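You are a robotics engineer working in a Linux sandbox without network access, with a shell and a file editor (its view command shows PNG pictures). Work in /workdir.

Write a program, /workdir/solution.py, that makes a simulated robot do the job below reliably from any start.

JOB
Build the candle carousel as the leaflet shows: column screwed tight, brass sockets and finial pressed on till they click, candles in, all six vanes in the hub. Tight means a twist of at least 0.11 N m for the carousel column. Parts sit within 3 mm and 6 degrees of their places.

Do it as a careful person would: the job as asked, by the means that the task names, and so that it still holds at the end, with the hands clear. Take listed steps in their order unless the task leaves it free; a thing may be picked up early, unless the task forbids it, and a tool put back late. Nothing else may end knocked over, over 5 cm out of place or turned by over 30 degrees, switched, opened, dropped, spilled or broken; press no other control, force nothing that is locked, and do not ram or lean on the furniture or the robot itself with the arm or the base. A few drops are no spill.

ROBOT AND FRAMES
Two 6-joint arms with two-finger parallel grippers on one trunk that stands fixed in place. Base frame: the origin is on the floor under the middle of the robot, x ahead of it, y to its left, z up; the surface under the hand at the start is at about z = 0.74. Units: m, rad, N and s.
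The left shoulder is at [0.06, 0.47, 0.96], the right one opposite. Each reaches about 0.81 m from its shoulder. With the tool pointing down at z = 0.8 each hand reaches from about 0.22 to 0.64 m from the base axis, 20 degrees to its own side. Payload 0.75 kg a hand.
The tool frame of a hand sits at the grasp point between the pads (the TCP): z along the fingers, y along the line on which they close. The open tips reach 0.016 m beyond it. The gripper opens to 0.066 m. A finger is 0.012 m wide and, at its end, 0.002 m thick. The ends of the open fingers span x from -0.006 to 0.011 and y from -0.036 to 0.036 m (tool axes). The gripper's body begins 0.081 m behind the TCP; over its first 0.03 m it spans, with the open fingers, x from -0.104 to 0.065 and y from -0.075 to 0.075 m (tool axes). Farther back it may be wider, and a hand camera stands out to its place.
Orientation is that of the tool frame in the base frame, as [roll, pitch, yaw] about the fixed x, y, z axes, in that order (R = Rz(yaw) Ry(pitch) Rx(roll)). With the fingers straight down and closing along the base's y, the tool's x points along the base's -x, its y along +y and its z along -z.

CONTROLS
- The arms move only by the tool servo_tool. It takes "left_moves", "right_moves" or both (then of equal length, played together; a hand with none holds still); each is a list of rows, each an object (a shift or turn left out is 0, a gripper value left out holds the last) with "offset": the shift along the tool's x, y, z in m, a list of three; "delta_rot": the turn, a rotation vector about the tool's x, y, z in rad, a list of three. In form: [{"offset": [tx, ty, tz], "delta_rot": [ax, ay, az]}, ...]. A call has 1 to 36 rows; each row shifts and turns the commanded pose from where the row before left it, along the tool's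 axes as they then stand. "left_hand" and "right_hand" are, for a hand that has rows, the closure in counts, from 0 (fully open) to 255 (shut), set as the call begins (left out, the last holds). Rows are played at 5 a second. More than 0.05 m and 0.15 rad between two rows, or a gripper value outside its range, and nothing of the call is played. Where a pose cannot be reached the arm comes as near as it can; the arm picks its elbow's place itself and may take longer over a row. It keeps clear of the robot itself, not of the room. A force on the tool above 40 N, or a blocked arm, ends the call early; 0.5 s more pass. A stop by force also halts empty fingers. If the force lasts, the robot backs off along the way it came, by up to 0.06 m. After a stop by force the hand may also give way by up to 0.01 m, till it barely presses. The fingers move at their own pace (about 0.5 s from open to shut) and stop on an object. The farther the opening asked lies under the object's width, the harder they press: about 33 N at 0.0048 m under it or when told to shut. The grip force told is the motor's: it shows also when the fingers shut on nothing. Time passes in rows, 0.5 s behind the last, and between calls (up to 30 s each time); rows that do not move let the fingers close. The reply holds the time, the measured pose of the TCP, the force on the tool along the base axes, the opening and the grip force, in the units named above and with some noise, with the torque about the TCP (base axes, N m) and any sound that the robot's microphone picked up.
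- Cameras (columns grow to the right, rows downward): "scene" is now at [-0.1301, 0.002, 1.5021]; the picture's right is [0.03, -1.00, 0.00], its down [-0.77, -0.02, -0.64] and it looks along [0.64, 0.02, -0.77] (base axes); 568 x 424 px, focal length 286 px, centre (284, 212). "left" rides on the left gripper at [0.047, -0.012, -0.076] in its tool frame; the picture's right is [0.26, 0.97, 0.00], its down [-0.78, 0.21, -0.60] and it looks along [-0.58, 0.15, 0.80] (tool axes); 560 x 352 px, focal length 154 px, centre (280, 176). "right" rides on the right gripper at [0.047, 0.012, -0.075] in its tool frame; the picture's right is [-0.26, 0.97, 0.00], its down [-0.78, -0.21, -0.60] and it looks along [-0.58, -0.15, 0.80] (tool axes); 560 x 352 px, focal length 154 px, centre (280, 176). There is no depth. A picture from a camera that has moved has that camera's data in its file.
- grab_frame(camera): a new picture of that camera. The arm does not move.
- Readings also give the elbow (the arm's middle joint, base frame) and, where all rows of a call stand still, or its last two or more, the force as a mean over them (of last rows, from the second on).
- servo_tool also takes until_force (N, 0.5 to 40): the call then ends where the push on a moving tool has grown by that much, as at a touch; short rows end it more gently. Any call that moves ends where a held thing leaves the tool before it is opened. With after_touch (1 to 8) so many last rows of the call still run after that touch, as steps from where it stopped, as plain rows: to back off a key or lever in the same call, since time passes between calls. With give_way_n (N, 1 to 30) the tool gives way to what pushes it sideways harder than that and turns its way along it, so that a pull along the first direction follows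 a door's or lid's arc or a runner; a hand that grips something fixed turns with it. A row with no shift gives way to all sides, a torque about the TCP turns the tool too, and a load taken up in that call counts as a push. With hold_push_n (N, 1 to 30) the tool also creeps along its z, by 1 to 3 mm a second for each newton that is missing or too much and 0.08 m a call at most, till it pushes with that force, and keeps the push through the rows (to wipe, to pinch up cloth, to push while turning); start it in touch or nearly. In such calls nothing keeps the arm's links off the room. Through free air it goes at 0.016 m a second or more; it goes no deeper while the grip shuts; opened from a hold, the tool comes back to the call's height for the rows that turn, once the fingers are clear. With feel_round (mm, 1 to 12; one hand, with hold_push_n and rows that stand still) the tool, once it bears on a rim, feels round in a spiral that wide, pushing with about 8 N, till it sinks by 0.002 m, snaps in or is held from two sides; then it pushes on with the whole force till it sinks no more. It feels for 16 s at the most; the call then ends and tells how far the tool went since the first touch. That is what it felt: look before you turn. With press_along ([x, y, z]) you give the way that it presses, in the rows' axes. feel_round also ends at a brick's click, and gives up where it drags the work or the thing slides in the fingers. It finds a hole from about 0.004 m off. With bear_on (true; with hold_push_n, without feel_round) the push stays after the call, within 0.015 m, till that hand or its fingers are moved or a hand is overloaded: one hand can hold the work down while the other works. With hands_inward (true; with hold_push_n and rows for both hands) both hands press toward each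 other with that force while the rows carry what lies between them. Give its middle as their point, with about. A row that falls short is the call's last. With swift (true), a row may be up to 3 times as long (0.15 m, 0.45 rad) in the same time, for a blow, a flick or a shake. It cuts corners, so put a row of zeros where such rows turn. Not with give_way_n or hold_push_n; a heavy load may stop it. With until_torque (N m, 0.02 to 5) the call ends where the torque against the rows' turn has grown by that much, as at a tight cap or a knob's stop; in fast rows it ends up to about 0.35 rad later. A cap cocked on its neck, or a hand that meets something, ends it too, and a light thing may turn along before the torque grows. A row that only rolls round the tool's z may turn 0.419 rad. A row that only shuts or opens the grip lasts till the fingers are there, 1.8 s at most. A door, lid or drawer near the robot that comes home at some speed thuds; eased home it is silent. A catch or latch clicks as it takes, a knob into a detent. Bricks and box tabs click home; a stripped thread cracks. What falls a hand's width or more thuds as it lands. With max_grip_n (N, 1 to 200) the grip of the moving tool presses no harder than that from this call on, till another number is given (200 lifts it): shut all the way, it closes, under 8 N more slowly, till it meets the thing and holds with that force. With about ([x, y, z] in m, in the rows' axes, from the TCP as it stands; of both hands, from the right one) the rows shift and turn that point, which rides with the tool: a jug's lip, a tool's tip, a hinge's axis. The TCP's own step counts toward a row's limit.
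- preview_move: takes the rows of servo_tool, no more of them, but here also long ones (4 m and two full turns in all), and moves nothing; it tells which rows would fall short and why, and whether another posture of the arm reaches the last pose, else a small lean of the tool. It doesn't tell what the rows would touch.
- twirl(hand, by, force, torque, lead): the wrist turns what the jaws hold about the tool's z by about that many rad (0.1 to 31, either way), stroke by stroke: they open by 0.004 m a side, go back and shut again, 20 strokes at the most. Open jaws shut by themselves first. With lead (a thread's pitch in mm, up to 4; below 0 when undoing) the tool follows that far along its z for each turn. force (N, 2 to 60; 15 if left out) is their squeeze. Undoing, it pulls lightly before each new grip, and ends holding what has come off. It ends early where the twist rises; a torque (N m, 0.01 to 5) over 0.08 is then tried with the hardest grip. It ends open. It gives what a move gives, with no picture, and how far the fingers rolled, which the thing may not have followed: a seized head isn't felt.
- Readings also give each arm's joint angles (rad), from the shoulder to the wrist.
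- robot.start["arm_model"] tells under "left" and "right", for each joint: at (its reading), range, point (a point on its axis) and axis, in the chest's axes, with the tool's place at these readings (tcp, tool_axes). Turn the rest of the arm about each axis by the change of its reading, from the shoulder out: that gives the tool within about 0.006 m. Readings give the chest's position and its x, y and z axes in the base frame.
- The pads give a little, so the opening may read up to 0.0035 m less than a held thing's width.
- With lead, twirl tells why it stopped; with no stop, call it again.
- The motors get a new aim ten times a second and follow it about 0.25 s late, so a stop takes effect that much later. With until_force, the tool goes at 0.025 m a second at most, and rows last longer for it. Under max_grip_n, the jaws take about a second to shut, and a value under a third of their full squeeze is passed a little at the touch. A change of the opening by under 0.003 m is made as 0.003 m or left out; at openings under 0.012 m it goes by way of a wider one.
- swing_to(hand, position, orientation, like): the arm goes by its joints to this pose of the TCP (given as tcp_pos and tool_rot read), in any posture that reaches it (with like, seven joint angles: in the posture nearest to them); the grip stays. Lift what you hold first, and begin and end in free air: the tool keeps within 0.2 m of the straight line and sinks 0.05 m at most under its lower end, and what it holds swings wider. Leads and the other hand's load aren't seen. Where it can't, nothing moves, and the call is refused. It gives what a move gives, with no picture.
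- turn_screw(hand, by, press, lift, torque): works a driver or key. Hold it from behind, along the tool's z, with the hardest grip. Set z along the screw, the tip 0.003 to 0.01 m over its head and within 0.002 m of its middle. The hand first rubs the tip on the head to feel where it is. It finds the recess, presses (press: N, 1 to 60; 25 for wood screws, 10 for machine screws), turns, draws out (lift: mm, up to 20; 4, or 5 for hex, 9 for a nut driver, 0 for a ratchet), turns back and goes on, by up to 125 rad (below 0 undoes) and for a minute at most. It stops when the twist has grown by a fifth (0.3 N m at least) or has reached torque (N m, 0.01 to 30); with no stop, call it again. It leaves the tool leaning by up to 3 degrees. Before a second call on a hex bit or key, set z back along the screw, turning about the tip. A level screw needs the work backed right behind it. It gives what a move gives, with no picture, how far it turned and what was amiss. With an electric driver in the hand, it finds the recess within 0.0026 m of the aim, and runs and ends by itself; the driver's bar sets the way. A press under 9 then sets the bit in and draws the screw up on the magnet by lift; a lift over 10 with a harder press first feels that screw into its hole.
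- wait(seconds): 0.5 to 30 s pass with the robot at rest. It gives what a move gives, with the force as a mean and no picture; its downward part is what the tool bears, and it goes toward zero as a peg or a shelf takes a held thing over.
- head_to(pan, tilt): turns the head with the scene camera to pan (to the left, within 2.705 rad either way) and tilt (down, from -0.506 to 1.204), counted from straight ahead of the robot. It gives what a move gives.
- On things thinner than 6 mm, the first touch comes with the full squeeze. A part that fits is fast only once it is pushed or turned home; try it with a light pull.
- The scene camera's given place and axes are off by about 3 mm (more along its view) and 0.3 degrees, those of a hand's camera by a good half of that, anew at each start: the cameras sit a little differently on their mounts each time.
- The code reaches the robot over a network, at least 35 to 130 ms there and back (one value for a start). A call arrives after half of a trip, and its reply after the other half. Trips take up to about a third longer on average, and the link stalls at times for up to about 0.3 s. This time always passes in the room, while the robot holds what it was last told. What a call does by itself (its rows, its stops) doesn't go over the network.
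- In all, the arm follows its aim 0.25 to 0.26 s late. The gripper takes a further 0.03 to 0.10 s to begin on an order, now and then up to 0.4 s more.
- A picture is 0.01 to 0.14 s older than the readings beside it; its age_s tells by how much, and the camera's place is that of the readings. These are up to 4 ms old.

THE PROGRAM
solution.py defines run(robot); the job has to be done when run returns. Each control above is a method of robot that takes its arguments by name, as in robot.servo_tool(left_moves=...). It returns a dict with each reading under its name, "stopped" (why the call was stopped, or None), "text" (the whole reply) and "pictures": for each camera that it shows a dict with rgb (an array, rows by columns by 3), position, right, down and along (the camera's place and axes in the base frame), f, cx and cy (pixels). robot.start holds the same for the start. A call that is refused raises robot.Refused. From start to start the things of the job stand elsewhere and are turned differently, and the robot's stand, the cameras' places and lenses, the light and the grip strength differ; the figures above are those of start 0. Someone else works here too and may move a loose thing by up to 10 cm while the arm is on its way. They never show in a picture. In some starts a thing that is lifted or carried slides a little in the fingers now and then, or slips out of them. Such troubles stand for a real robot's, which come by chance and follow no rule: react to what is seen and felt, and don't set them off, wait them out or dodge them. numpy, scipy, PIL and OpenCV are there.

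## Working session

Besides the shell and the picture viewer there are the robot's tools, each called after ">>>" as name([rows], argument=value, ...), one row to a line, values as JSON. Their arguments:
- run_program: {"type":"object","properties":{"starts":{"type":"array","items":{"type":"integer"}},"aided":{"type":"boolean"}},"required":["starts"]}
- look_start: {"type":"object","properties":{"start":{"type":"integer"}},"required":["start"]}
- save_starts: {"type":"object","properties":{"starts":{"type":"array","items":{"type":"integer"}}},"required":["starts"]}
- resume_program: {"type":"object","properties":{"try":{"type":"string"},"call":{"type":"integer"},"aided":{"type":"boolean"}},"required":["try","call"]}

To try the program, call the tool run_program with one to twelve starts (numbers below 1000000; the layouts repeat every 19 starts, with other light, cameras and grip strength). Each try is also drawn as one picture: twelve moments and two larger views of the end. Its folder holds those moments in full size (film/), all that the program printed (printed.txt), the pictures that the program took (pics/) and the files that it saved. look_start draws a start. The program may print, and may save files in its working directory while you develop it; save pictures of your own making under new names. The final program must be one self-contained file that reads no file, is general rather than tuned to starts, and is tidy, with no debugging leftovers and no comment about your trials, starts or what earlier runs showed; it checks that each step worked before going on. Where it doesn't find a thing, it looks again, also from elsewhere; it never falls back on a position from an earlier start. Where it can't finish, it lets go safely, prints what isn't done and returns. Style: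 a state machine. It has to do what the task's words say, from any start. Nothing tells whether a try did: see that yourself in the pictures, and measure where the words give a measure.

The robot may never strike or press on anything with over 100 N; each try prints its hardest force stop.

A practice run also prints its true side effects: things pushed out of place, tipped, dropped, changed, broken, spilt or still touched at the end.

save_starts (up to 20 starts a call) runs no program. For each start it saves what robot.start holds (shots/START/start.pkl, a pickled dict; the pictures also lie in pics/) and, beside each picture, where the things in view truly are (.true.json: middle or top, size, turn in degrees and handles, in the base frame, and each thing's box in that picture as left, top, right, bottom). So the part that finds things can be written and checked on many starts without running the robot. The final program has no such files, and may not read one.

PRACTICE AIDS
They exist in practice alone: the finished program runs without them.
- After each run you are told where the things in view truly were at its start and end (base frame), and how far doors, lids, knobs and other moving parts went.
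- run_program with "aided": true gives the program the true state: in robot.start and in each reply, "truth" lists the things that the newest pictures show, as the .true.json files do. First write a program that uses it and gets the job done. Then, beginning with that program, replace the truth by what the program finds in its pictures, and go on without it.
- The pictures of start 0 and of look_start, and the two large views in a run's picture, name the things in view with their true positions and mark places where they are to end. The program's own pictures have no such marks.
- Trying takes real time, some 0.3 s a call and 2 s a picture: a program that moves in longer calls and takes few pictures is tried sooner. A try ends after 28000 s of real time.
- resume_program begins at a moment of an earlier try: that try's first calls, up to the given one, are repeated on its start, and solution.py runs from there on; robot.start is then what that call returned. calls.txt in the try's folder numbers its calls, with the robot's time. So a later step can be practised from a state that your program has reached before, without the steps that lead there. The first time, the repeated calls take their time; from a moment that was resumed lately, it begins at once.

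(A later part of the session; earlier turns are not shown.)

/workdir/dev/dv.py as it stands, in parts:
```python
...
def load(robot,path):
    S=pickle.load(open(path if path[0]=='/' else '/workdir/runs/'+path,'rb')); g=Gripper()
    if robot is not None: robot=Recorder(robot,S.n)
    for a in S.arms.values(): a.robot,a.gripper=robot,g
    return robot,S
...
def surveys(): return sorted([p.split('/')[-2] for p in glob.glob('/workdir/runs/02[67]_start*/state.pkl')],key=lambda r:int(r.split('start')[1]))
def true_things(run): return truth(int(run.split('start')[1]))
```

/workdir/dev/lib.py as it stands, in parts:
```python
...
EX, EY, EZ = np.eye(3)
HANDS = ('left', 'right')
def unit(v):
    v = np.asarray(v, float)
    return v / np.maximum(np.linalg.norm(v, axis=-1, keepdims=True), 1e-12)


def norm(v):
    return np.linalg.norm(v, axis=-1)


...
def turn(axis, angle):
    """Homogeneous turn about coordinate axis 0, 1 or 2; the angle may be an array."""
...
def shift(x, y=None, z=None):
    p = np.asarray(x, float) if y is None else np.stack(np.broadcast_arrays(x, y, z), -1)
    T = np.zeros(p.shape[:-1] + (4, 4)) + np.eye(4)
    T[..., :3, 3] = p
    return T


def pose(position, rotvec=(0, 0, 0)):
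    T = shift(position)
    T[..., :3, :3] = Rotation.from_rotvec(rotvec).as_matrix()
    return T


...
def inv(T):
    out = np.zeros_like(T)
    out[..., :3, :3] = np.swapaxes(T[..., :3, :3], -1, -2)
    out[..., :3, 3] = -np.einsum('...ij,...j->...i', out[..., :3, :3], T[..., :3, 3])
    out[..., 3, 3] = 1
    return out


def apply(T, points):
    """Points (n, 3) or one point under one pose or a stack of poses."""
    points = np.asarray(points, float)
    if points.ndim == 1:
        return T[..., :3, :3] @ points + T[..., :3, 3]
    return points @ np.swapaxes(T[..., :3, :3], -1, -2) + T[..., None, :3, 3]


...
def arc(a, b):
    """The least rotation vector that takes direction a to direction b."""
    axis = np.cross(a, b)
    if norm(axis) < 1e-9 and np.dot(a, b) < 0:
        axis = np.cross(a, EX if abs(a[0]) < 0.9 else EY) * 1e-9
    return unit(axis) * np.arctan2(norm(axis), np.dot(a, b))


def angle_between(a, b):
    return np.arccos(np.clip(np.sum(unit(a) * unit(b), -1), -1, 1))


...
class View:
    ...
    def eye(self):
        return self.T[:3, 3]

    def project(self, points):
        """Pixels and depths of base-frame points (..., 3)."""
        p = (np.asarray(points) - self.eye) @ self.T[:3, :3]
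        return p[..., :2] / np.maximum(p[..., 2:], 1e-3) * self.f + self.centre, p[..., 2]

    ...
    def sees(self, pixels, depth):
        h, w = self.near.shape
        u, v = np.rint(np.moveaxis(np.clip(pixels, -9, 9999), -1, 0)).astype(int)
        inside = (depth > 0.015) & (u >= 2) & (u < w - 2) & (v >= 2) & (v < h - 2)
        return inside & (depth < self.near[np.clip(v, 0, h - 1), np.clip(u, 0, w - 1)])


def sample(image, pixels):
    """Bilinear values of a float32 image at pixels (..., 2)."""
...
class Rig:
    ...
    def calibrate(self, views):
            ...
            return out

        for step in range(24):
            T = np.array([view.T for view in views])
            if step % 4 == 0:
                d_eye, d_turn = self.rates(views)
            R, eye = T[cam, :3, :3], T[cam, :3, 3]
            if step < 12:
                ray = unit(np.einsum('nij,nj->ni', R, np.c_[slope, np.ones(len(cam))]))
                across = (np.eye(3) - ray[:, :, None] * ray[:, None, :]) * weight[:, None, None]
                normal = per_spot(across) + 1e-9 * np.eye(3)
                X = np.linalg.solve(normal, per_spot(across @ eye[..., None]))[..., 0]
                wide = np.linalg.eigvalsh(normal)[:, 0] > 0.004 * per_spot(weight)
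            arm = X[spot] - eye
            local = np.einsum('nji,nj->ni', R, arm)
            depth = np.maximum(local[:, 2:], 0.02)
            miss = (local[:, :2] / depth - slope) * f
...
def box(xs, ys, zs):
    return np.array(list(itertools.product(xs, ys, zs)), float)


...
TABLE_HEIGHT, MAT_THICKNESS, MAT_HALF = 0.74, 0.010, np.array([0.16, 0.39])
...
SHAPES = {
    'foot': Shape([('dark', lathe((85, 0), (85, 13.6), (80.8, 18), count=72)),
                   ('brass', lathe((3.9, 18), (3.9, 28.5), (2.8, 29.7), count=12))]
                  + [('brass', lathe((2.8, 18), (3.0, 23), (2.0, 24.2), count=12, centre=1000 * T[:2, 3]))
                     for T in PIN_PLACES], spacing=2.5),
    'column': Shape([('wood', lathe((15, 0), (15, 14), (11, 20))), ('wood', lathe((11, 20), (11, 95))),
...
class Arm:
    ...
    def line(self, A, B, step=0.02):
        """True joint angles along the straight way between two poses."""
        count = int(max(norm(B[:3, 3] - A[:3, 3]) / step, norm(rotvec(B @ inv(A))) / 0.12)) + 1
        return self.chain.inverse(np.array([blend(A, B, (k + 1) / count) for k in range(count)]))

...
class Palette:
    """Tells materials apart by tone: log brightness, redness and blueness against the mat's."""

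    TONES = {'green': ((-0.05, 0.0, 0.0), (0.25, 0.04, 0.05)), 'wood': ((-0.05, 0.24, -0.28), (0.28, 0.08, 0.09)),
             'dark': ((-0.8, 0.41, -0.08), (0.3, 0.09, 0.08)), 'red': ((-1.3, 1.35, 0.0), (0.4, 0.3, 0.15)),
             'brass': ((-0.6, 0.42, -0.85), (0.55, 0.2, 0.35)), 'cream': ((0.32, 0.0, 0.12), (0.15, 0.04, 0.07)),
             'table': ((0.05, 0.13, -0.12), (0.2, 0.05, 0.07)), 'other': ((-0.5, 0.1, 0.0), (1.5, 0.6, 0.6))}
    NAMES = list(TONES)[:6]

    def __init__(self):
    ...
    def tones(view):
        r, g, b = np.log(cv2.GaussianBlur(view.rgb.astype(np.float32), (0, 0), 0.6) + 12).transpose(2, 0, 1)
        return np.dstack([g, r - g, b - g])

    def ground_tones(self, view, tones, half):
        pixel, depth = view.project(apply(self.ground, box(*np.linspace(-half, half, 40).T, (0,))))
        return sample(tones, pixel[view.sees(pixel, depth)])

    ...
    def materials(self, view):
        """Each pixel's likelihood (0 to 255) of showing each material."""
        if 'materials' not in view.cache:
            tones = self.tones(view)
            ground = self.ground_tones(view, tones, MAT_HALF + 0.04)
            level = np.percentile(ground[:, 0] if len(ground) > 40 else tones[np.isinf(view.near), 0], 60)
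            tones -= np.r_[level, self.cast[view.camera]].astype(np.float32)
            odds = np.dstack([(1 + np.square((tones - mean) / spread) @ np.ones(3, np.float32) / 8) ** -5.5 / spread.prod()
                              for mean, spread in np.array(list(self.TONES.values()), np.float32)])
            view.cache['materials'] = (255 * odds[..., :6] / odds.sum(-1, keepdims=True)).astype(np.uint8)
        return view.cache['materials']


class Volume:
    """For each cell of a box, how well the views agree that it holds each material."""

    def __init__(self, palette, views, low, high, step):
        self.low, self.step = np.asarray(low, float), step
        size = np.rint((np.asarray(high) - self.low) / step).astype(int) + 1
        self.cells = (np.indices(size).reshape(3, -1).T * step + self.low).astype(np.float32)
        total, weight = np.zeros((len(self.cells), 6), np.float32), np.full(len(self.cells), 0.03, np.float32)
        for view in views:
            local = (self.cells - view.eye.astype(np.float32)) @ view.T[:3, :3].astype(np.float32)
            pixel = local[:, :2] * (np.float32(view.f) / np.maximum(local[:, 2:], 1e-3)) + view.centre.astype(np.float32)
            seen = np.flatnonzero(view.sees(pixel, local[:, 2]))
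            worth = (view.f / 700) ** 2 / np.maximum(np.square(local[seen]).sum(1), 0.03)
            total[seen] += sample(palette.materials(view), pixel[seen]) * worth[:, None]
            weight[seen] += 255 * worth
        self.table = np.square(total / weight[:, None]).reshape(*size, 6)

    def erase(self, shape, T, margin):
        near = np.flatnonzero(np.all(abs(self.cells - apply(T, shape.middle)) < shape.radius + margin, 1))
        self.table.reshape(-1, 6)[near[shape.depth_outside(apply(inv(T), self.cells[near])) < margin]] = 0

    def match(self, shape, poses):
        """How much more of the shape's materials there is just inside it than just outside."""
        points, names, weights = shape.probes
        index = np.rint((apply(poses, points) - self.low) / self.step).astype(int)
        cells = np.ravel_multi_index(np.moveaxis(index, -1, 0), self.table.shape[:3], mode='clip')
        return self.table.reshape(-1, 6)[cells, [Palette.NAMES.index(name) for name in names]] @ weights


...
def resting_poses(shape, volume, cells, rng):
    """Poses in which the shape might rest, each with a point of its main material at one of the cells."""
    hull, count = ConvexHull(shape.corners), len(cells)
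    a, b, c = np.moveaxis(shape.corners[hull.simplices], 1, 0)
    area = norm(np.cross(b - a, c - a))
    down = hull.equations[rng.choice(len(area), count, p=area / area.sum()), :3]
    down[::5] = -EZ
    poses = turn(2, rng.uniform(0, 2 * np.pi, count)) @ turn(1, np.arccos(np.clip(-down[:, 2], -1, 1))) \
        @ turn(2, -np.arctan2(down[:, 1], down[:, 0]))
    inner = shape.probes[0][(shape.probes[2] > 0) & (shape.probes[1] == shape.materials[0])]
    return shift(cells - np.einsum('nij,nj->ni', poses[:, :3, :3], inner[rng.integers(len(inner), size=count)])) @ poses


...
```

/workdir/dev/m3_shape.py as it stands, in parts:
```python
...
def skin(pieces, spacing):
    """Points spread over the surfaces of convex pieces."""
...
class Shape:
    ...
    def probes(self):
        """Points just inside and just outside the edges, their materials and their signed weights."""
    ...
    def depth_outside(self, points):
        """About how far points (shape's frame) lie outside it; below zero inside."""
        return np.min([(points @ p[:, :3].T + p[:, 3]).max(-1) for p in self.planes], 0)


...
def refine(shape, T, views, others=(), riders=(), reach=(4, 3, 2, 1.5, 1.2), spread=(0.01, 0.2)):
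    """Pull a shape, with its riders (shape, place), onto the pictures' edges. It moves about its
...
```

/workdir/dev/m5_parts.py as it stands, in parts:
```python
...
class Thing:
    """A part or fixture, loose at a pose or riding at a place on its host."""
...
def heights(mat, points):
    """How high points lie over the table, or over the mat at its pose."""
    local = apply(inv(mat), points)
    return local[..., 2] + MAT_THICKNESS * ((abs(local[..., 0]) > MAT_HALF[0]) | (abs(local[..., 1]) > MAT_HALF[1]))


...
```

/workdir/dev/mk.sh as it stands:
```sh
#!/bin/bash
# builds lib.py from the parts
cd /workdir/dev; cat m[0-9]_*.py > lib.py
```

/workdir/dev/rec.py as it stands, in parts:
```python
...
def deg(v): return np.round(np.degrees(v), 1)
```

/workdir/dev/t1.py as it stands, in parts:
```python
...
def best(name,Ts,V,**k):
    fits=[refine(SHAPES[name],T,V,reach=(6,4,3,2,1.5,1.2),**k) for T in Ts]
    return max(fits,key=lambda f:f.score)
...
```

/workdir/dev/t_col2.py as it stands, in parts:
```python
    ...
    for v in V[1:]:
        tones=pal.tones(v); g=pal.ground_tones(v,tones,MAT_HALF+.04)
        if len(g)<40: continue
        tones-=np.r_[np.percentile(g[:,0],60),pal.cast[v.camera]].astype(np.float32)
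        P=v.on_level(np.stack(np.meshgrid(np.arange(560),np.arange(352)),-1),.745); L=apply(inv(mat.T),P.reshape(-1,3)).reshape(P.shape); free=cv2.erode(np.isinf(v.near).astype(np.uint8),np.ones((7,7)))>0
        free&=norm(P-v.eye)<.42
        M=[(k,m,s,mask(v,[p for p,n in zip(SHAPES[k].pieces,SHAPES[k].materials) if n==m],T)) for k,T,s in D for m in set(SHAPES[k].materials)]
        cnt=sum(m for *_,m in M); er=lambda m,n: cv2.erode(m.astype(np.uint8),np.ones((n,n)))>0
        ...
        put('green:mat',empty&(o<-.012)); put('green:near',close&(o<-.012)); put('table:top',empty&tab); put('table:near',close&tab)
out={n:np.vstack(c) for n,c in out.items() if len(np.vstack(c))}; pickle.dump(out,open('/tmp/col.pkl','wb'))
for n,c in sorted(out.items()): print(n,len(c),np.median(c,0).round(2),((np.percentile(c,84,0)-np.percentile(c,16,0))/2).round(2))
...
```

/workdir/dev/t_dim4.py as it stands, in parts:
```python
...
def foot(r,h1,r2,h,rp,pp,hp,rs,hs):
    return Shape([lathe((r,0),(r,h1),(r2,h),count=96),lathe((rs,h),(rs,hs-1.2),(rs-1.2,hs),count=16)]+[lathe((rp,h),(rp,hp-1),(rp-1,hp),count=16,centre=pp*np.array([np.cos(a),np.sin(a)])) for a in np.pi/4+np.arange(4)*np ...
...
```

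View /workdir/v/a.png

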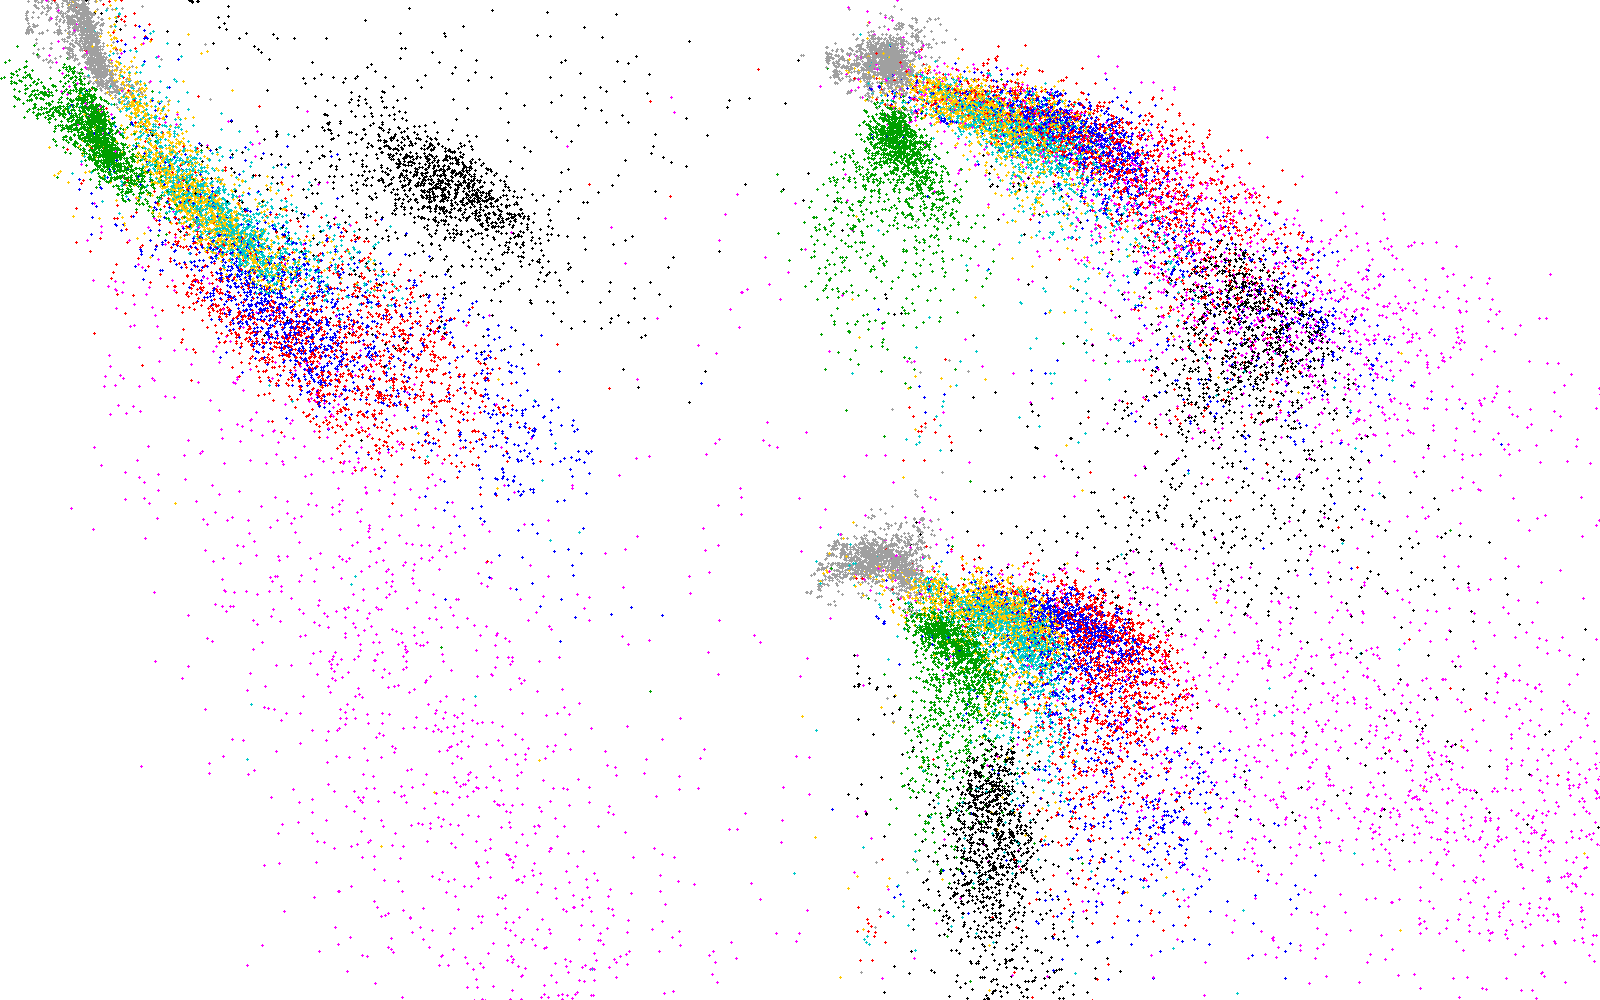

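```bash
cd /workdir/dev; python3 - <<'EOF'
s=open('t_col2.py').read()
s=s.replace("tones=pal.tones(v); g=pal.ground_tones(v,tones,MAT_HALF+.04)","raw=cv2.GaussianBlur(v.rgb.astype(np.float32),(0,0),.6); g=pal.ground_tones(v,raw,MAT_HALF*.9); g2=pal.ground_tones(v,raw,MAT_HALF+.04)")
s=s.replace("if len(g)<40: continue","if len(g)<100: continue")
s=s.replace("tones-=np.r_[np.percentile(g[:,0],60),pal.cast[v.camera]].astype(np.float32)","REF.append((run+v.camera,g,g2)); tones=np.dstack([raw,np.full(raw.shape[:2],len(REF)-1)])")
s=s.replace("out={}","out={}; REF=[]").replace("[:400]","[:80]")
s=s[:s.index("pickle.dump(out")]+"pickle.dump((out,REF),open('/tmp/col2.pkl','wb'))\n"
open('t_col3.py','w').write(s)
EOF
python3 t_col3.py; cat > t_col4.py <<'EOF'
from dv import *
out,REF=pickle.load(open('/tmp/col2.pkl','rb'))
groups={'green':['green:mat','green:near'],'wood':['wood:column','wood:vane'],'dark':['dark:hub','dark:foot'],'red':['red:candle'],'brass':['brass:socket','brass:finial'],'cream':['cream:vane'],'table':['table:top','table:near']}
rng=np.random.default_rng(0); D={n:(lambda a:a[rng.permutation(len(a))[:8000]])(np.vstack([out[k] for k in ks])) for n,ks in groups.items()}
def feats(a,k,b,perview=False):
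    def t(rgb):
        l=np.log(rgb+a)-k*np.log(255+b-rgb); return np.c_[l[:,1],l[:,0]-l[:,1],l[:,2]-l[:,1]]
    G=[t(g) for _,g,_ in REF]; names=np.array([r[0] for r in REF]); cast={n:np.median(np.vstack([g for g,m in zip(G,names) if m==n])[:,1:],0) for n in set(names)}
    ref=np.array([np.r_[np.percentile(t(g2)[:,0],60),np.median(g[:,1:],0) if perview else cast[n]] for (n,_,g2),g in zip(REF,G)])
    return {n:t(d[:,:3])-ref[d[:,3].astype(int)] for n,d in D.items()}
def fit(F,diag):
    M=[]
    for x in F.values():
        w=np.ones(len(x))
        for i in range(8):
            m=w@x/w.sum(); C=((x-m).T*w)@(x-m)/len(x); C=np.diag(np.diag(C)) if diag else C; w=9/(6+np.einsum('ni,ij,nj->n',x-m,np.linalg.inv(C),x-m))
        M.append((m,C))
    return M
def acc(F,M):
    o=[]
    for i,x in enumerate(F.values()):
        p=np.array([(1+np.einsum('ni,ij,nj->n',x-m,np.linalg.inv(C),x-m)/6)**-4.5/np.sqrt(np.linalg.det(C)) for m,C in M]); o.append((p[i]/p.sum(0)).mean())
    return np.round(o,3)
if __name__=='__main__':
  print(list(D))
  for a,k,b in ((12,0,10),(4,0,10),(12,.2,10),(12,.4,10),(12,.4,30),(12,.8,30),(12,.8,60),(12,.3,4),(25,.4,20),(4,.5,20)):
    F=feats(a,k,b); print(a,k,b,acc(F,fit(F,True)),acc(F,fit(F,False)))
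  F=feats(12,.4,20,True); print('perview',acc(F,fit(F,True)),acc(F,fit(F,False)))
EOF
python3 t_col4.py
```

```text
['green', 'wood', 'dark', 'red', 'brass', 'cream', 'table']
12 0 10 [0.901 0.567 0.89  0.928 0.798 0.94  0.671] [0.962 0.684 0.939 0.975 0.872 0.922 0.7  ]
4 0 10 [0.894 0.55  0.863 0.918 0.801 0.941 0.666] [0.962 0.685 0.939 0.974 0.877 0.916 0.697]
12 0.2 10 [0.957 0.656 0.91  0.957 0.813 0.927 0.738] [0.968 0.694 0.928 0.978 0.881 0.927 0.717]
12 0.4 10 [0.953 0.646 0.927 0.964 0.807 0.891 0.682] [0.956 0.673 0.925 0.978 0.872 0.918 0.694]
12 0.4 30 [0.962 0.661 0.923 0.96  0.809 0.923 0.732] [0.97  0.689 0.93  0.978 0.881 0.934 0.716]
12 0.8 30 [0.949 0.62  0.94  0.965 0.785 0.905 0.671] [0.959 0.664 0.925 0.977 0.872 0.933 0.691]
12 0.8 60 [0.959 0.651 0.936 0.962 0.794 0.917 0.716] [0.968 0.681 0.931 0.978 0.877 0.938 0.71 ]
12 0.3 4 [0.949 0.648 0.92  0.963 0.812 0.867 0.679] [0.951 0.674 0.925 0.978 0.868 0.899 0.691]
25 0.4 20 [0.954 0.629 0.936 0.962 0.78  0.913 0.696] [0.962 0.679 0.93  0.978 0.87  0.936 0.704]
4 0.5 20 [0.959 0.657 0.903 0.962 0.821 0.913 0.712] [0.965 0.675 0.922 0.978 0.884 0.924 0.702]
perview [0.961 0.669 0.926 0.962 0.809 0.919 0.73 ] [0.966 0.69  0.93  0.977 0.876 0.936 0.716]
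```

```bash
cd /workdir/dev; cat > t_col5.py <<'EOF'
from t_col4 import *
from scipy.optimize import minimize
F=feats(10,.3,25); X=np.vstack([x[:2500] for x in F.values()]); y=np.repeat(np.arange(7),2500); M=fit(F,True)
def model(p):
    A=np.array([[1,0,0],[p[0],1,0],[p[1],p[2],1]]); Z=X@A.T; m=p[3:24].reshape(7,3); s=np.exp(p[24:].reshape(7,3))
    l=-4.5*np.log1p((((Z[:,None]-m)/s)**2).sum(-1)/6)-np.log(s).sum(1); return l
def cost(p):
    l=model(p); lp=l-np.log(np.exp(l).sum(1,keepdims=True)); i=np.arange(len(y)); return -lp[i,y].mean()-0.1*l[i,y].mean()
p=np.r_[0,0,0,np.ravel([m for m,C in M]),np.ravel([.5*np.log(np.diag(C)) for m,C in M])]
p=minimize(cost,p,method='BFGS',options=dict(maxiter=60)).x
l=model(p); P=np.exp(l)/np.exp(l).sum(1,keepdims=True); print(np.array([P[y==i].mean(0) for i in range(7)]).round(2)); print(p[:3]); 
for n,m,s in zip(F,p[3:24].reshape(7,3),np.exp(p[24:].reshape(7,3))): print(n,m.round(2),s.round(3))
from scipy.spatial import cKDTree
Z=X*[.3,1,1]; _,j=cKDTree(Z).query(Z,31); print('knn',[(y[j[y==i,1:]]==i).mean().round(2) for i in range(7)])
EOF
python3 t_col5.py
```

```text
[[0.96 0.   0.   0.   0.01 0.01 0.01]
 [0.   0.7  0.03 0.   0.07 0.01 0.19]
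 [0.01 0.02 0.92 0.01 0.04 0.   0.01]
 [0.   0.   0.02 0.97 0.01 0.   0.  ]
 [0.01 0.06 0.02 0.01 0.86 0.02 0.03]
 [0.02 0.   0.   0.   0.   0.94 0.03]
 [0.01 0.18 0.02 0.   0.02 0.05 0.73]]
[0.1128 0.0115 0.6993]
green [-0.1  -0.03 -0.01] [0.153 0.04  0.025]
wood [-0.25  0.36 -0.05] [0.378 0.075 0.079]
dark [-1.11  0.32  0.28] [0.3   0.074 0.057]
red [-1.42  1.33  1.16] [0.349 0.328 0.264]
brass [-0.44  0.34 -0.6 ] [0.593 0.127 0.266]
cream [0.56 0.03 0.1 ] [0.123 0.055 0.054]
table [-0.    0.23  0.02] [0.229 0.062 0.048]
knn [np.float64(0.98), np.float64(0.76), np.float64(0.95), np.float64(0.98), np.float64(0.88), np.float64(0.96), np.float64(0.79)]
```

```bash
cd /workdir/dev; cat > m8_find.py <<'EOF'

# ----------------------------------------------------------- finding things

class Palette:
    """Tells materials apart by tone: log brightness, redness and blueness against the mat's."""

    TONES = {'green': ((-0.1, -0.03, -0.01), (0.17, 0.04, 0.03)), 'wood': ((-0.25, 0.36, -0.05), (0.38, 0.075, 0.08)),
             'dark': ((-1.1, 0.32, 0.28), (0.33, 0.075, 0.06)), 'red': ((-1.42, 1.33, 1.16), (0.35, 0.33, 0.26)),
             'brass': ((-0.44, 0.34, -0.6), (0.6, 0.13, 0.27)), 'cream': ((0.56, 0.03, 0.1), (0.15, 0.055, 0.055)),
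             'table': ((0.0, 0.23, 0.02), (0.23, 0.06, 0.05)), 'other': ((-1.0, 0.0, 0.2), (1.8, 0.5, 0.5))}
    NAMES = list(TONES)[:6]
    SHEAR = np.array([[1, 0, 0], [0.11, 1, 0], [0, 0.7, 1]], np.float32)

    def __init__(self):
        self.cast = {camera: np.array([0.09, -0.38]) for camera in HANDS + ('scene',)}
        self.ground = shift(0.47, 0.05, TABLE_HEIGHT)

    @staticmethod
    def tones(view):
        rgb = cv2.GaussianBlur(view.rgb.astype(np.float32), (0, 0), 0.6)
        r, g, b = (np.log(rgb + 10) - 0.3 * np.log(280 - rgb)).transpose(2, 0, 1)
        return np.dstack([g, r - g, b - g])

    def ground_tones(self, view, tones, half):
        pixel, depth = view.project(apply(self.ground, box(*np.linspace(-half, half, 40).T, (0,))))
        return sample(tones, pixel[view.sees(pixel, depth)])

    def balance(self, views, mat):
        self.ground = mat.T
        for camera in self.cast:
            tones = np.vstack([self.ground_tones(v, self.tones(v), 0.9 * MAT_HALF) for v in views if v.camera == camera])
            self.cast[camera] = np.median(tones[:, 1:], 0)
        for view in views:
            view.cache.pop('materials', None)

    def materials(self, view):
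        """Each pixel's likelihood (0 to 255) of showing each material."""
        if 'materials' not in view.cache:
            tones = self.tones(view)
            ground = self.ground_tones(view, tones, MAT_HALF + 0.04)
            level = np.percentile(ground[:, 0] if len(ground) > 40 else tones[np.isinf(view.near), 0], 60)
            tones = (tones - np.r_[level, self.cast[view.camera]].astype(np.float32)) @ self.SHEAR.T
            odds = np.dstack([(1 + np.square((tones - mean) / spread) @ np.ones(3, np.float32) / 6) ** -4.5 / spread.prod()
                              for mean, spread in np.array(list(self.TONES.values()), np.float32)])
            view.cache['materials'] = (255 * odds[..., :6] / odds.sum(-1, keepdims=True)).astype(np.uint8)
        return view.cache['materials']


class Volume:
    """For each cell of a box, how well the views agree that it holds each material."""

    def __init__(self, palette, views, low, high, step):
        self.low, self.step = np.asarray(low, float), step
        size = np.rint((np.asarray(high) - self.low) / step).astype(int) + 1
        self.cells = (np.indices(size).reshape(3, -1).T * step + self.low).astype(np.float32)
        total, weight = np.zeros((len(self.cells), 6), np.float32), np.full(len(self.cells), 0.03, np.float32)
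        for view in views:
            local = (self.cells - view.eye.astype(np.float32)) @ view.T[:3, :3].astype(np.float32)
            pixel = local[:, :2] * (np.float32(view.f) / np.maximum(local[:, 2:], 1e-3)) + view.centre.astype(np.float32)
            seen = np.flatnonzero(view.sees(pixel, local[:, 2]))
            worth = (view.f / 700) ** 2 / np.maximum(np.square(local[seen]).sum(1), 0.03)
            total[seen] += sample(palette.materials(view), pixel[seen]) * worth[:, None]
            weight[seen] += 255 * worth
        self.table = np.square(total / weight[:, None]).reshape(*size, 6)

    def erase(self, shape, T, margin):
        near = np.flatnonzero(np.all(abs(self.cells - apply(T, shape.middle)) < shape.radius + margin, 1))
        self.table.reshape(-1, 6)[near[shape.depth_outside(apply(inv(T), self.cells[near])) < margin]] = 0

    def match(self, shape, poses):
        """How much more of the shape's materials there is just inside it than just outside."""
        points, names, weights = shape.probes
        index = np.rint((apply(poses, points) - self.low) / self.step).astype(int)
        cells = np.ravel_multi_index(np.moveaxis(index, -1, 0), self.table.shape[:3], mode='clip')
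        return self.table.reshape(-1, 6)[cells, [Palette.NAMES.index(name) for name in names]] @ weights


def best_views(views, points, count):
    """The views that show some points in most detail."""
    worth = [np.mean(view.sees(*view.project(points)) * (view.f / norm(points - view.eye)) ** 2) for view in views]
    return [views[k] for k in np.argsort(worth)[::-1][:count] if worth[k] > 0]


class Silhouettes:
    """Cut-outs of the views around one place, to compare with a shape's silhouettes."""

    def __init__(self, palette, views, shape, centre, others, slack=0.015):
        self.shape, reach = shape, shape.radius + slack
        self.size = size = int(np.clip(2 * reach / 0.0009, 60, 130))
        self.names = sorted(set(filter(None, shape.materials)))
        self.lenses, tiles = [], []
        for view in views:
            T = pose(view.eye, arc(EZ, unit(centre - view.eye)))
            f = size / 2 * norm(centre - view.eye) / reach
            self.lenses.append(np.array([[f, 0, size / 2, 0], [0, f, size / 2, 0], [0, 0, 1, 0]]) @ inv(T))
            rays = np.dstack([*(np.indices((size, size))[::-1] - size / 2) / f, np.ones((size, size))])
            pixel, depth = view.project(apply(T, rays * norm(centre - view.eye)))
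            tiles.append((sample(palette.materials(view), pixel) / 255, view.sees(pixel, depth)))
        self.lenses = np.array(self.lenses)
        self.canvas = np.zeros((len(self.names), len(views), size, size), np.uint8)
        for other, T in others:
            if norm(apply(T, other.middle) - centre) < other.radius + reach + 0.03:
                self.draw([(self.names.index(name), self.pixels(piece, T[None])[0])
                           for piece, name in zip(other.pieces, other.materials) if name in self.names])
        weight = np.array([seen for _, seen in tiles]) * (self.canvas == 0)
        shown = np.array([[tile[..., Palette.NAMES.index(name)] for tile, _ in tiles] for name in self.names])
        shown -= np.sum(shown * weight, (2, 3), keepdims=True) / (weight.sum((2, 3), keepdims=True) + 1)
        self.image = np.stack([shown * weight, weight], -1).astype(np.float32).reshape(-1, size, 2)

    def pixels(self, corners, poses):
        p = np.c_[corners, np.ones(len(corners))] @ np.swapaxes(self.lenses @ poses[:, None], -1, -2)
        return np.clip(8 * p[..., :2] / np.maximum(p[..., 2:], 0.01), -9999, 9999).astype(np.int32, order='C')

    def draw(self, pieces):
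        for layer, outlines in pieces:
            for tile, corners in zip(self.canvas[layer], outlines):
                cv2.fillConvexPoly(tile, cv2.convexHull(corners), 1, cv2.LINE_8, 3)

    def match(self, poses):
        """How strongly the pictures show the shape's materials over its silhouettes (0 to 1)."""
        pieces = [(self.names.index(name), self.pixels(piece[::1 + len(piece) // 48], poses))
                  for piece, name in zip(self.shape.pieces, self.shape.materials) if name]
        scores, whole = [], np.sum(self.image[..., 0] ** 2) + 1e-6
        for k in range(len(poses)):
            self.canvas[:] = 0
            self.draw([(layer, outlines[k]) for layer, outlines in pieces])
            mask = self.canvas.reshape(-1, self.size)
            shown, weight = cv2.mean(self.image, mask)[:2]
            scores.append(shown * np.sqrt(cv2.countNonZero(mask) / (weight + 1e-6) / whole))
        return np.array(scores)


def jostle(poses, centre, spread, rng):
    change = rng.normal(size=(len(poses), 6)) * spread * rng.uniform(0.2, 1.3, (len(poses), 1))
    middle = apply(poses, centre)
    return pose(middle + change[:, :3], change[:, 3:]) @ shift(-middle) @ poses


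def climb(poses, judge, centre, spread, rng, counts, trials):
    """Improve many poses by trial, going on with fewer and fewer of the best. `judge` mends and scores them."""
    poses, scores = judge(poses)
    for k, count in enumerate(counts):
        keep = np.argsort(-scores)[:count]
        poses, scores = poses[keep], scores[keep]
        for _ in range(max(1, trials // len(keep))):
            tried, tried_scores = judge(jostle(poses, centre, spread * 0.35 ** (k / len(counts)), rng))
            better = tried_scores > scores
            poses[better], scores[better] = tried[better], tried_scores[better]
    order = np.argsort(-scores)
    return poses[order], scores[order]


def resting_poses(shape, cells, rng):
    """Poses in which the shape might rest, each with a point of its main material at one of the cells."""
    hull, count = ConvexHull(shape.corners), len(cells)
    a, b, c = np.moveaxis(shape.corners[hull.simplices], 1, 0)
    area = norm(np.cross(b - a, c - a))
    down = hull.equations[rng.choice(len(area), count, p=area / area.sum()), :3]
    down[::8] = -EZ
    poses = turn(2, rng.uniform(0, 2 * np.pi, count)) @ turn(1, np.arccos(np.clip(-down[:, 2], -1, 1))) \
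        @ turn(2, -np.arctan2(down[:, 1], down[:, 0]))
    points, names, weights = shape.probes
    inner = points[(weights > 0) & (names == shape.materials[-1 if 'cream' in names else 0])]
    return shift(cells - np.einsum('nij,nj->ni', poses[:, :3, :3], inner[rng.integers(len(inner), size=count)])) @ poses


class Search:
    """Looks for parts that lie about within a box."""

    def __init__(self, palette, views, mat, known, low, high, rng):
        self.palette, self.views, self.mat, self.rng = palette, views, mat, rng
        self.volume, self.known = Volume(palette, views, low, high, 0.003), []
        for thing in known:
            self.explain(thing.shape, thing.T)

    def explain(self, shape, T):
        self.volume.erase(shape, T, 0.004)
        self.known.append((shape, T))

    def grounded(self, shape, poses, float_up_to):
        gap = heights(self.mat.T, apply(poses, shape.skin[::len(shape.skin) // 150 + 1])).min(1)
        lift = np.clip(gap, 0, float_up_to)
        return shift(0, 0, lift - gap) @ poses, lift

    def leads(self, shape):
        """Groups of rough poses, one group for each place where the part may be, likeliest first."""
        def judge(poses):
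            poses = self.grounded(shape, poses, 0)[0]
            return poses, self.volume.match(shape, poses)

        main = 'cream' if 'cream' in shape.materials else shape.materials[0]
        mass = self.volume.table[..., Palette.NAMES.index(main)]
        mass = np.maximum(mass - ndimage.uniform_filter(mass, (25, 25, 1)), 0).ravel().astype(float) ** 2 + 1e-12
        poses = resting_poses(shape, self.volume.cells[self.rng.choice(len(mass), 8000, p=mass / mass.sum())], self.rng)
        spread = np.array([0.005, 0.005, 0, 0, 0, 0.005 / shape.radius + 0.05])
        poses, scores = climb(poses, judge, shape.middle, spread, self.rng, [3000, 2500, 2000, 2000], 4000)
        middles = apply(poses, shape.middle)
        while len(poses):
            near = norm(middles - middles[0]) < 0.008 + 0.4 * shape.radius
            yield poses[near][:120]
            poses, middles = poses[~near], middles[~near]

    def fit(self, shape, poses):
        """The pose near some rough ones that the pictures bear out best."""
        def judge(poses):
            poses, lift = self.grounded(shape, poses, 0.016)
            return poses, silhouettes.match(poses) * (1 - 4 * lift)

        centre = apply(poses[0], shape.middle)
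        views = best_views(self.views, apply(poses[0], shape.probes[0]), 9)
        silhouettes = Silhouettes(self.palette, views, shape, centre, self.known)
        spread = np.repeat([0.0025, 0.12 + 0.002 / shape.radius], 3)
        poses, _ = climb(poses, judge, shape.middle, spread, self.rng, [40, 24, 12, 8, 6, 4], 90)
        near = [(other, T) for other, T in self.known if norm(apply(T, other.middle) - centre) < other.radius + shape.radius]
        fits = [refine(shape, T, views, near, reach=(3, 2.5, 2, 1.5, 1.2)) for T in poses]
        for fit, cover in zip(fits, silhouettes.match(np.array([fit.T for fit in fits]))):
            fit.cover = cover
        return max(fits, key=lambda fit: fit.cover + fit.score)
EOF
sh mk.sh; cat > t_det1.py <<'EOF'
from dv import *
NAME={'column':'column','vane':'vane','socket':'socket','hub':'hub','foot':'foot','candle':'chime','finial':'finial'}
for run in surveys()[int(sys.argv[1])::int(sys.argv[2])]:
    _,S=load(None,f'/tmp/S_{run}.pkl'); V=S.V; mat=Thing('mat',S.mat); pal=Palette(); t0=time.time(); pal.balance(V,mat); rng=np.random.default_rng(0)
    c=mat.T[:3,3]; se=Search(pal,V[1:],mat,[Thing('racks',np.eye(4),mat),Thing('foot',S.foot)],c+[-.24,-.6,-.009],c+[.29,.58,.039],rng)
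    tr=true_things(run); ft=[t for t in tr if 'foot' in t['name']][0]; off=S.foot[:3,3]-[*ft['centre'][:2],.751]
    print(run); out=[]
    for kind,n in (('hub',1),('vane',6),('column',1),('socket',4),('finial',1)):
        sh=SHAPES[kind]; t1=time.time(); F=[se.fit(sh,g) for g in itertools.islice(se.leads(sh),n+(5 if kind=='column' else 2))]
        for i,f in enumerate(F): f.rank=i
        F.sort(key=lambda f:-f.score-.5*f.cover); line=[]
        for k,f in enumerate(F[:n+1]):
            m=apply(f.T,sh.middle)-off; ts=[t for t in tr if NAME[kind] in t['name']]; t=min(ts,key=lambda t:norm(m-t['centre'])) if ts else None
            e=norm(m-t['centre'])*1000 if t else 99
            line.append(('| ' if k==n else '')+f"#{f.rank} {f.cover*100:.0f}/{f.score*100:.0f}"+(f" e{e:.0f} t{deg(angle_between(f.T[:3,2],EZ)):.0f}/{t['tilt']}" if e<25 else f" ?t{deg(angle_between(f.T[:3,2],EZ)):.0f}"))
            if k<n: se.explain(sh,f.T); out.append((kind,f.T,f.score))
        print(f'  {kind}',', '.join(line))
    pickle.dump(out,open(f'/tmp/D_{run}.pkl','wb')); print('  ',round(time.time()-t0),'s')
EOF
(python3 t_det1.py 0 2 > /tmp/o0 2>&1 & python3 t_det1.py 1 2 > /tmp/o1 2>&1; wait); cat /tmp/o0 /tmp/o1
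```

```text
027_start0
  hub #0 72/78 e1 t180/0, | #2 70/38 e4 t21/0
  vane #0 80/75 e2 t19/17, #2 66/76 e1 t3/3, #3 58/75 e2 t3/3, #5 60/17 ?t13, #7 53/20 ?t132, #6 33/21 ?t131, | #1 31/21 ?t167
  column #0 74/72 e3 t91/91, | #1 69/33 ?t87
  socket #1 80/75 e1 t1/0, #3 74/71 e2 t2/0, #2 73/69 e4 t2/0, #5 73/61 e3 t17/0, | #4 71/55 ?t134
  finial #0 91/71 ?t89, | #1 61/44 ?t109
   26 s
027_start2
  hub #0 72/26 e7 t29/0, | #1 65/27 e11 t33/0
  vane #4 82/67 e0 t3/3, #3 64/70 e1 t3/3, #0 80/61 e1 t18/17, #2 60/65 e1 t18/17, #1 64/62 e2 t36/34, #6 66/20 e11 t19/17, | #5 58/21 ?t41
  column #1 71/61 e1 t91/91, | #0 66/59 e1 t90/91
  socket #3 76/58 e0 t2/0, #0 79/56 ?t1, #2 76/56 e1 t2/0, #5 81/49 e1 t0/0, | #1 81/49 e1 t0/0
  finial #0 79/47 ?t91, | #1 27/40 ?t20
   23 s
026_start4
  hub #2 68/38 e6 t146/0, | #1 71/33 e7 t146/0
  vane #1 66/71 e3 t18/17, #0 66/69 e1 t3/3, #3 62/63 e4 t30/29, #4 77/47 e6 t177/3, #5 47/58 e3 t7/8, #7 54/35 e11 t173/3, | #2 31/10 ?t12
  column #0 69/58 e2 t94/94, | #2 67/41 e8 t96/94
  socket #1 81/66 e3 t2/0, #3 67/68 ?t1, #0 79/61 e2 t2/0, #5 80/55 e5 t169/0, | #2 70/55 e2 t1/0
  finial #0 84/55 ?t89, | #1 72/43 ?t78
   23 s
026_start7
  hub #0 63/67 e4 t16/16, | #1 62/32 ?t54
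  vane #2 76/68 e2 t17/17, #3 66/65 e11 t151/31, #1 57/65 e6 t34/31, #0 57/60 e6 t33/33, #4 54/28 ?t12, #7 47/19 ?t144, | #5 38/21 ?t12
  column #1 76/67 e2 t91/91, | #0 69/66 e2 t91/91
  socket #3 74/70 e2 t1/0, #1 76/64 e3 t0/0, #0 78/63 e3 t7/9, #2 73/60 ?t7, | #5 74/46 ?t13
  finial #0 87/59 ?t92, | #2 37/46 ?t114
   23 s
026_start9
  hub #0 63/78 e3 t158/21, | #1 63/27 ?t48
  vane #6 62/66 e10 t177/3, #0 52/65 e4 t30/31, #4 55/60 e4 t2/3, #7 38/22 ?t56, #1 41/20 ?t168, #3 35/19 ?t132, | #2 33/18 ?t21
  column #0 68/54 e3 t91/91, | #1 61/23 ?t91
  socket #1 80/73 e2 t2/0, #2 73/73 ?t2, #0 83/65 e2 t59/61, #3 72/58 e4 t1/0, | #5 73/52 ?t139
  finial #0 79/60 ?t90, | #1 75/45 ?t77
   23 s
027_start12
  hub #1 65/35 e6 t163/0, | #2 63/30 e13 t145/0
  vane #1 79/63 e1 t18/17, #4 59/72 e1 t4/3, #3 59/60 e2 t85/85, #0 60/55 e11 t142/37, #6 56/19 ?t32, #2 53/13 ?t161, | #5 40/13 e25 t30/17
  column #0 63/58 e0 t91/91, | #1 66/25 ?t87
  socket #3 76/63 e1 t2/0, #1 80/59 e1 t1/0, #0 82/53 ?t108, #2 76/55 e1 t110/109, | #5 81/29 ?t107
  finial #0 83/49 ?t93, | #2 83/48 ?t86
   24 s
026_start18
  hub #0 72/85 e2 t0/0, | #1 72/82 e2 t2/0
  vane #4 69/66 e3 t4/3, #1 65/65 e2 t4/3, #7 81/54 e3 t6/3, #0 68/59 e2 t26/29, #3 42/20 ?t33, #5 48/10 ?t26, | #6 29/15 ?t50
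  column #0 69/66 e1 t89/89, | #1 60/33 ?t88
  socket #3 75/73 ?t1, #1 75/71 e4 t1/0, #4 70/67 e4 t1/0, #2 75/65 e3 t7/9, | #5 74/61 e3 t4/9
  finial #0 89/68 ?t90, | #1 85/54 ?t62
   22 s
026_start1
  hub #0 71/38 e7 t150/0, | #1 66/33 e8 t148/0
  vane #3 69/66 e2 t4/3, #1 78/60 e3 t18/17, #2 65/63 e4 t5/3, #5 57/62 e3 t4/3, #0 68/52 e6 t33/34, #7 48/18 ?t48, | #6 52/14 ?t136
  column #0 62/58 e3 t91/91, | #1 62/29 ?t90
  socket #0 81/68 e2 t2/0, #2 74/67 e5 t1/0, #5 81/57 e1 t14/0, #1 80/55 e4 t61/63, | #3 71/55 ?t1
  finial #0 79/57 ?t87, | #2 63/40 ?t103
   22 s
026_start3
  hub #0 71/33 e7 t28/0, | #2 63/30 ?t117
  vane #1 67/74 e1 t2/3, #2 73/71 e2 t17/17, #7 69/72 e1 t3/3, #0 66/73 e2 t3/3, #4 56/75 e1 t3/3, #3 43/63 e2 t12/13, | #6 34/14 ?t102
  column #0 68/67 e1 t91/91, | #1 62/30 ?t84
  socket #0 81/66 ?t2, #3 77/65 e1 t2/0, #2 78/54 e1 t66/68, #4 70/52 e1 t1/0, | #5 77/34 ?t110
  finial #0 86/63 ?t88, | #1 84/50 ?t78
   19 s
027_start5
  hub #0 73/76 e1 t180/0, | #1 74/45 e3 t150/0
  vane #3 88/74 e1 t3/3, #4 75/67 e2 t5/6, #6 59/73 e1 t4/3, #1 50/71 e1 t4/3, #0 42/65 e3 t32/34, #7 41/28 ?t59, | #5 29/30 ?t167
  column #1 68/28 ?t84, | #0 63/30 ?t82
  socket #1 82/73 e0 t2/0, #0 81/69 e1 t110/109, #3 75/62 ?t2, #2 80/59 e2 t2/0, | #5 81/57 e2 t2/0
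  finial #0 86/70 ?t88, | #1 58/43 ?t21
   21 s
027_start8
  hub #0 76/64 e1 t0/0, | #1 74/25 e5 t154/0
  vane #3 68/64 e1 t3/3, #0 69/60 e2 t33/31, #1 62/61 e2 t4/3, #2 66/59 e2 t33/31, #7 69/57 e2 t4/3, #5 49/19 ?t161, | #4 32/21 ?t35
  column #0 54/47 e2 t91/91, | #1 45/26 ?t91
  socket #1 76/54 e1 t2/0, #0 78/48 e1 t4/0, #2 73/49 ?t1, #3 73/44 e3 t1/0, | #4 76/42 e2 t56/0
  finial #0 78/52 ?t90, | #1 76/52 ?t86
   24 s
027_start10
  hub #0 74/74 e1 t1/0, | #2 74/34 e7 t149/0
  vane #4 71/64 e0 t3/3, #0 71/59 e2 t30/30, #1 60/60 e1 t4/3, #2 52/63 e2 t4/3, #6 50/17 ?t142, #5 38/15 ?t136, | #3 38/14 ?t154
  column #0 59/48 e2 t98/98, | #2 63/23 ?t83
  socket #1 81/63 ?t2, #4 71/68 e2 t2/0, #3 72/63 e2 t1/0, #0 79/56 e2 t108/109, | #5 76/40 e3 t105/109
  finial #0 88/61 ?t89, | #1 84/46 ?t51
   24 s
027_start13
  hub #0 72/62 e1 t161/14, | #1 74/59 e2 t160/14
  vane #4 85/75 e1 t4/3, #5 57/75 e1 t3/3, #2 62/72 e1 t4/3, #0 60/69 e1 t21/17, #1 30/48 e2 t80/85, #7 40/25 ?t158, | #3 30/24 ?t73
  column #0 77/57 e1 t91/91, | #1 66/27 ?t89
  socket #0 82/64 ?t2, #2 75/67 e1 t1/0, #1 78/60 e1 t2/0, #3 72/58 e0 t1/0, | #5 78/45 e1 t148/0
  finial #0 87/69 ?t88, | #1 81/45 ?t100
   24 s
```

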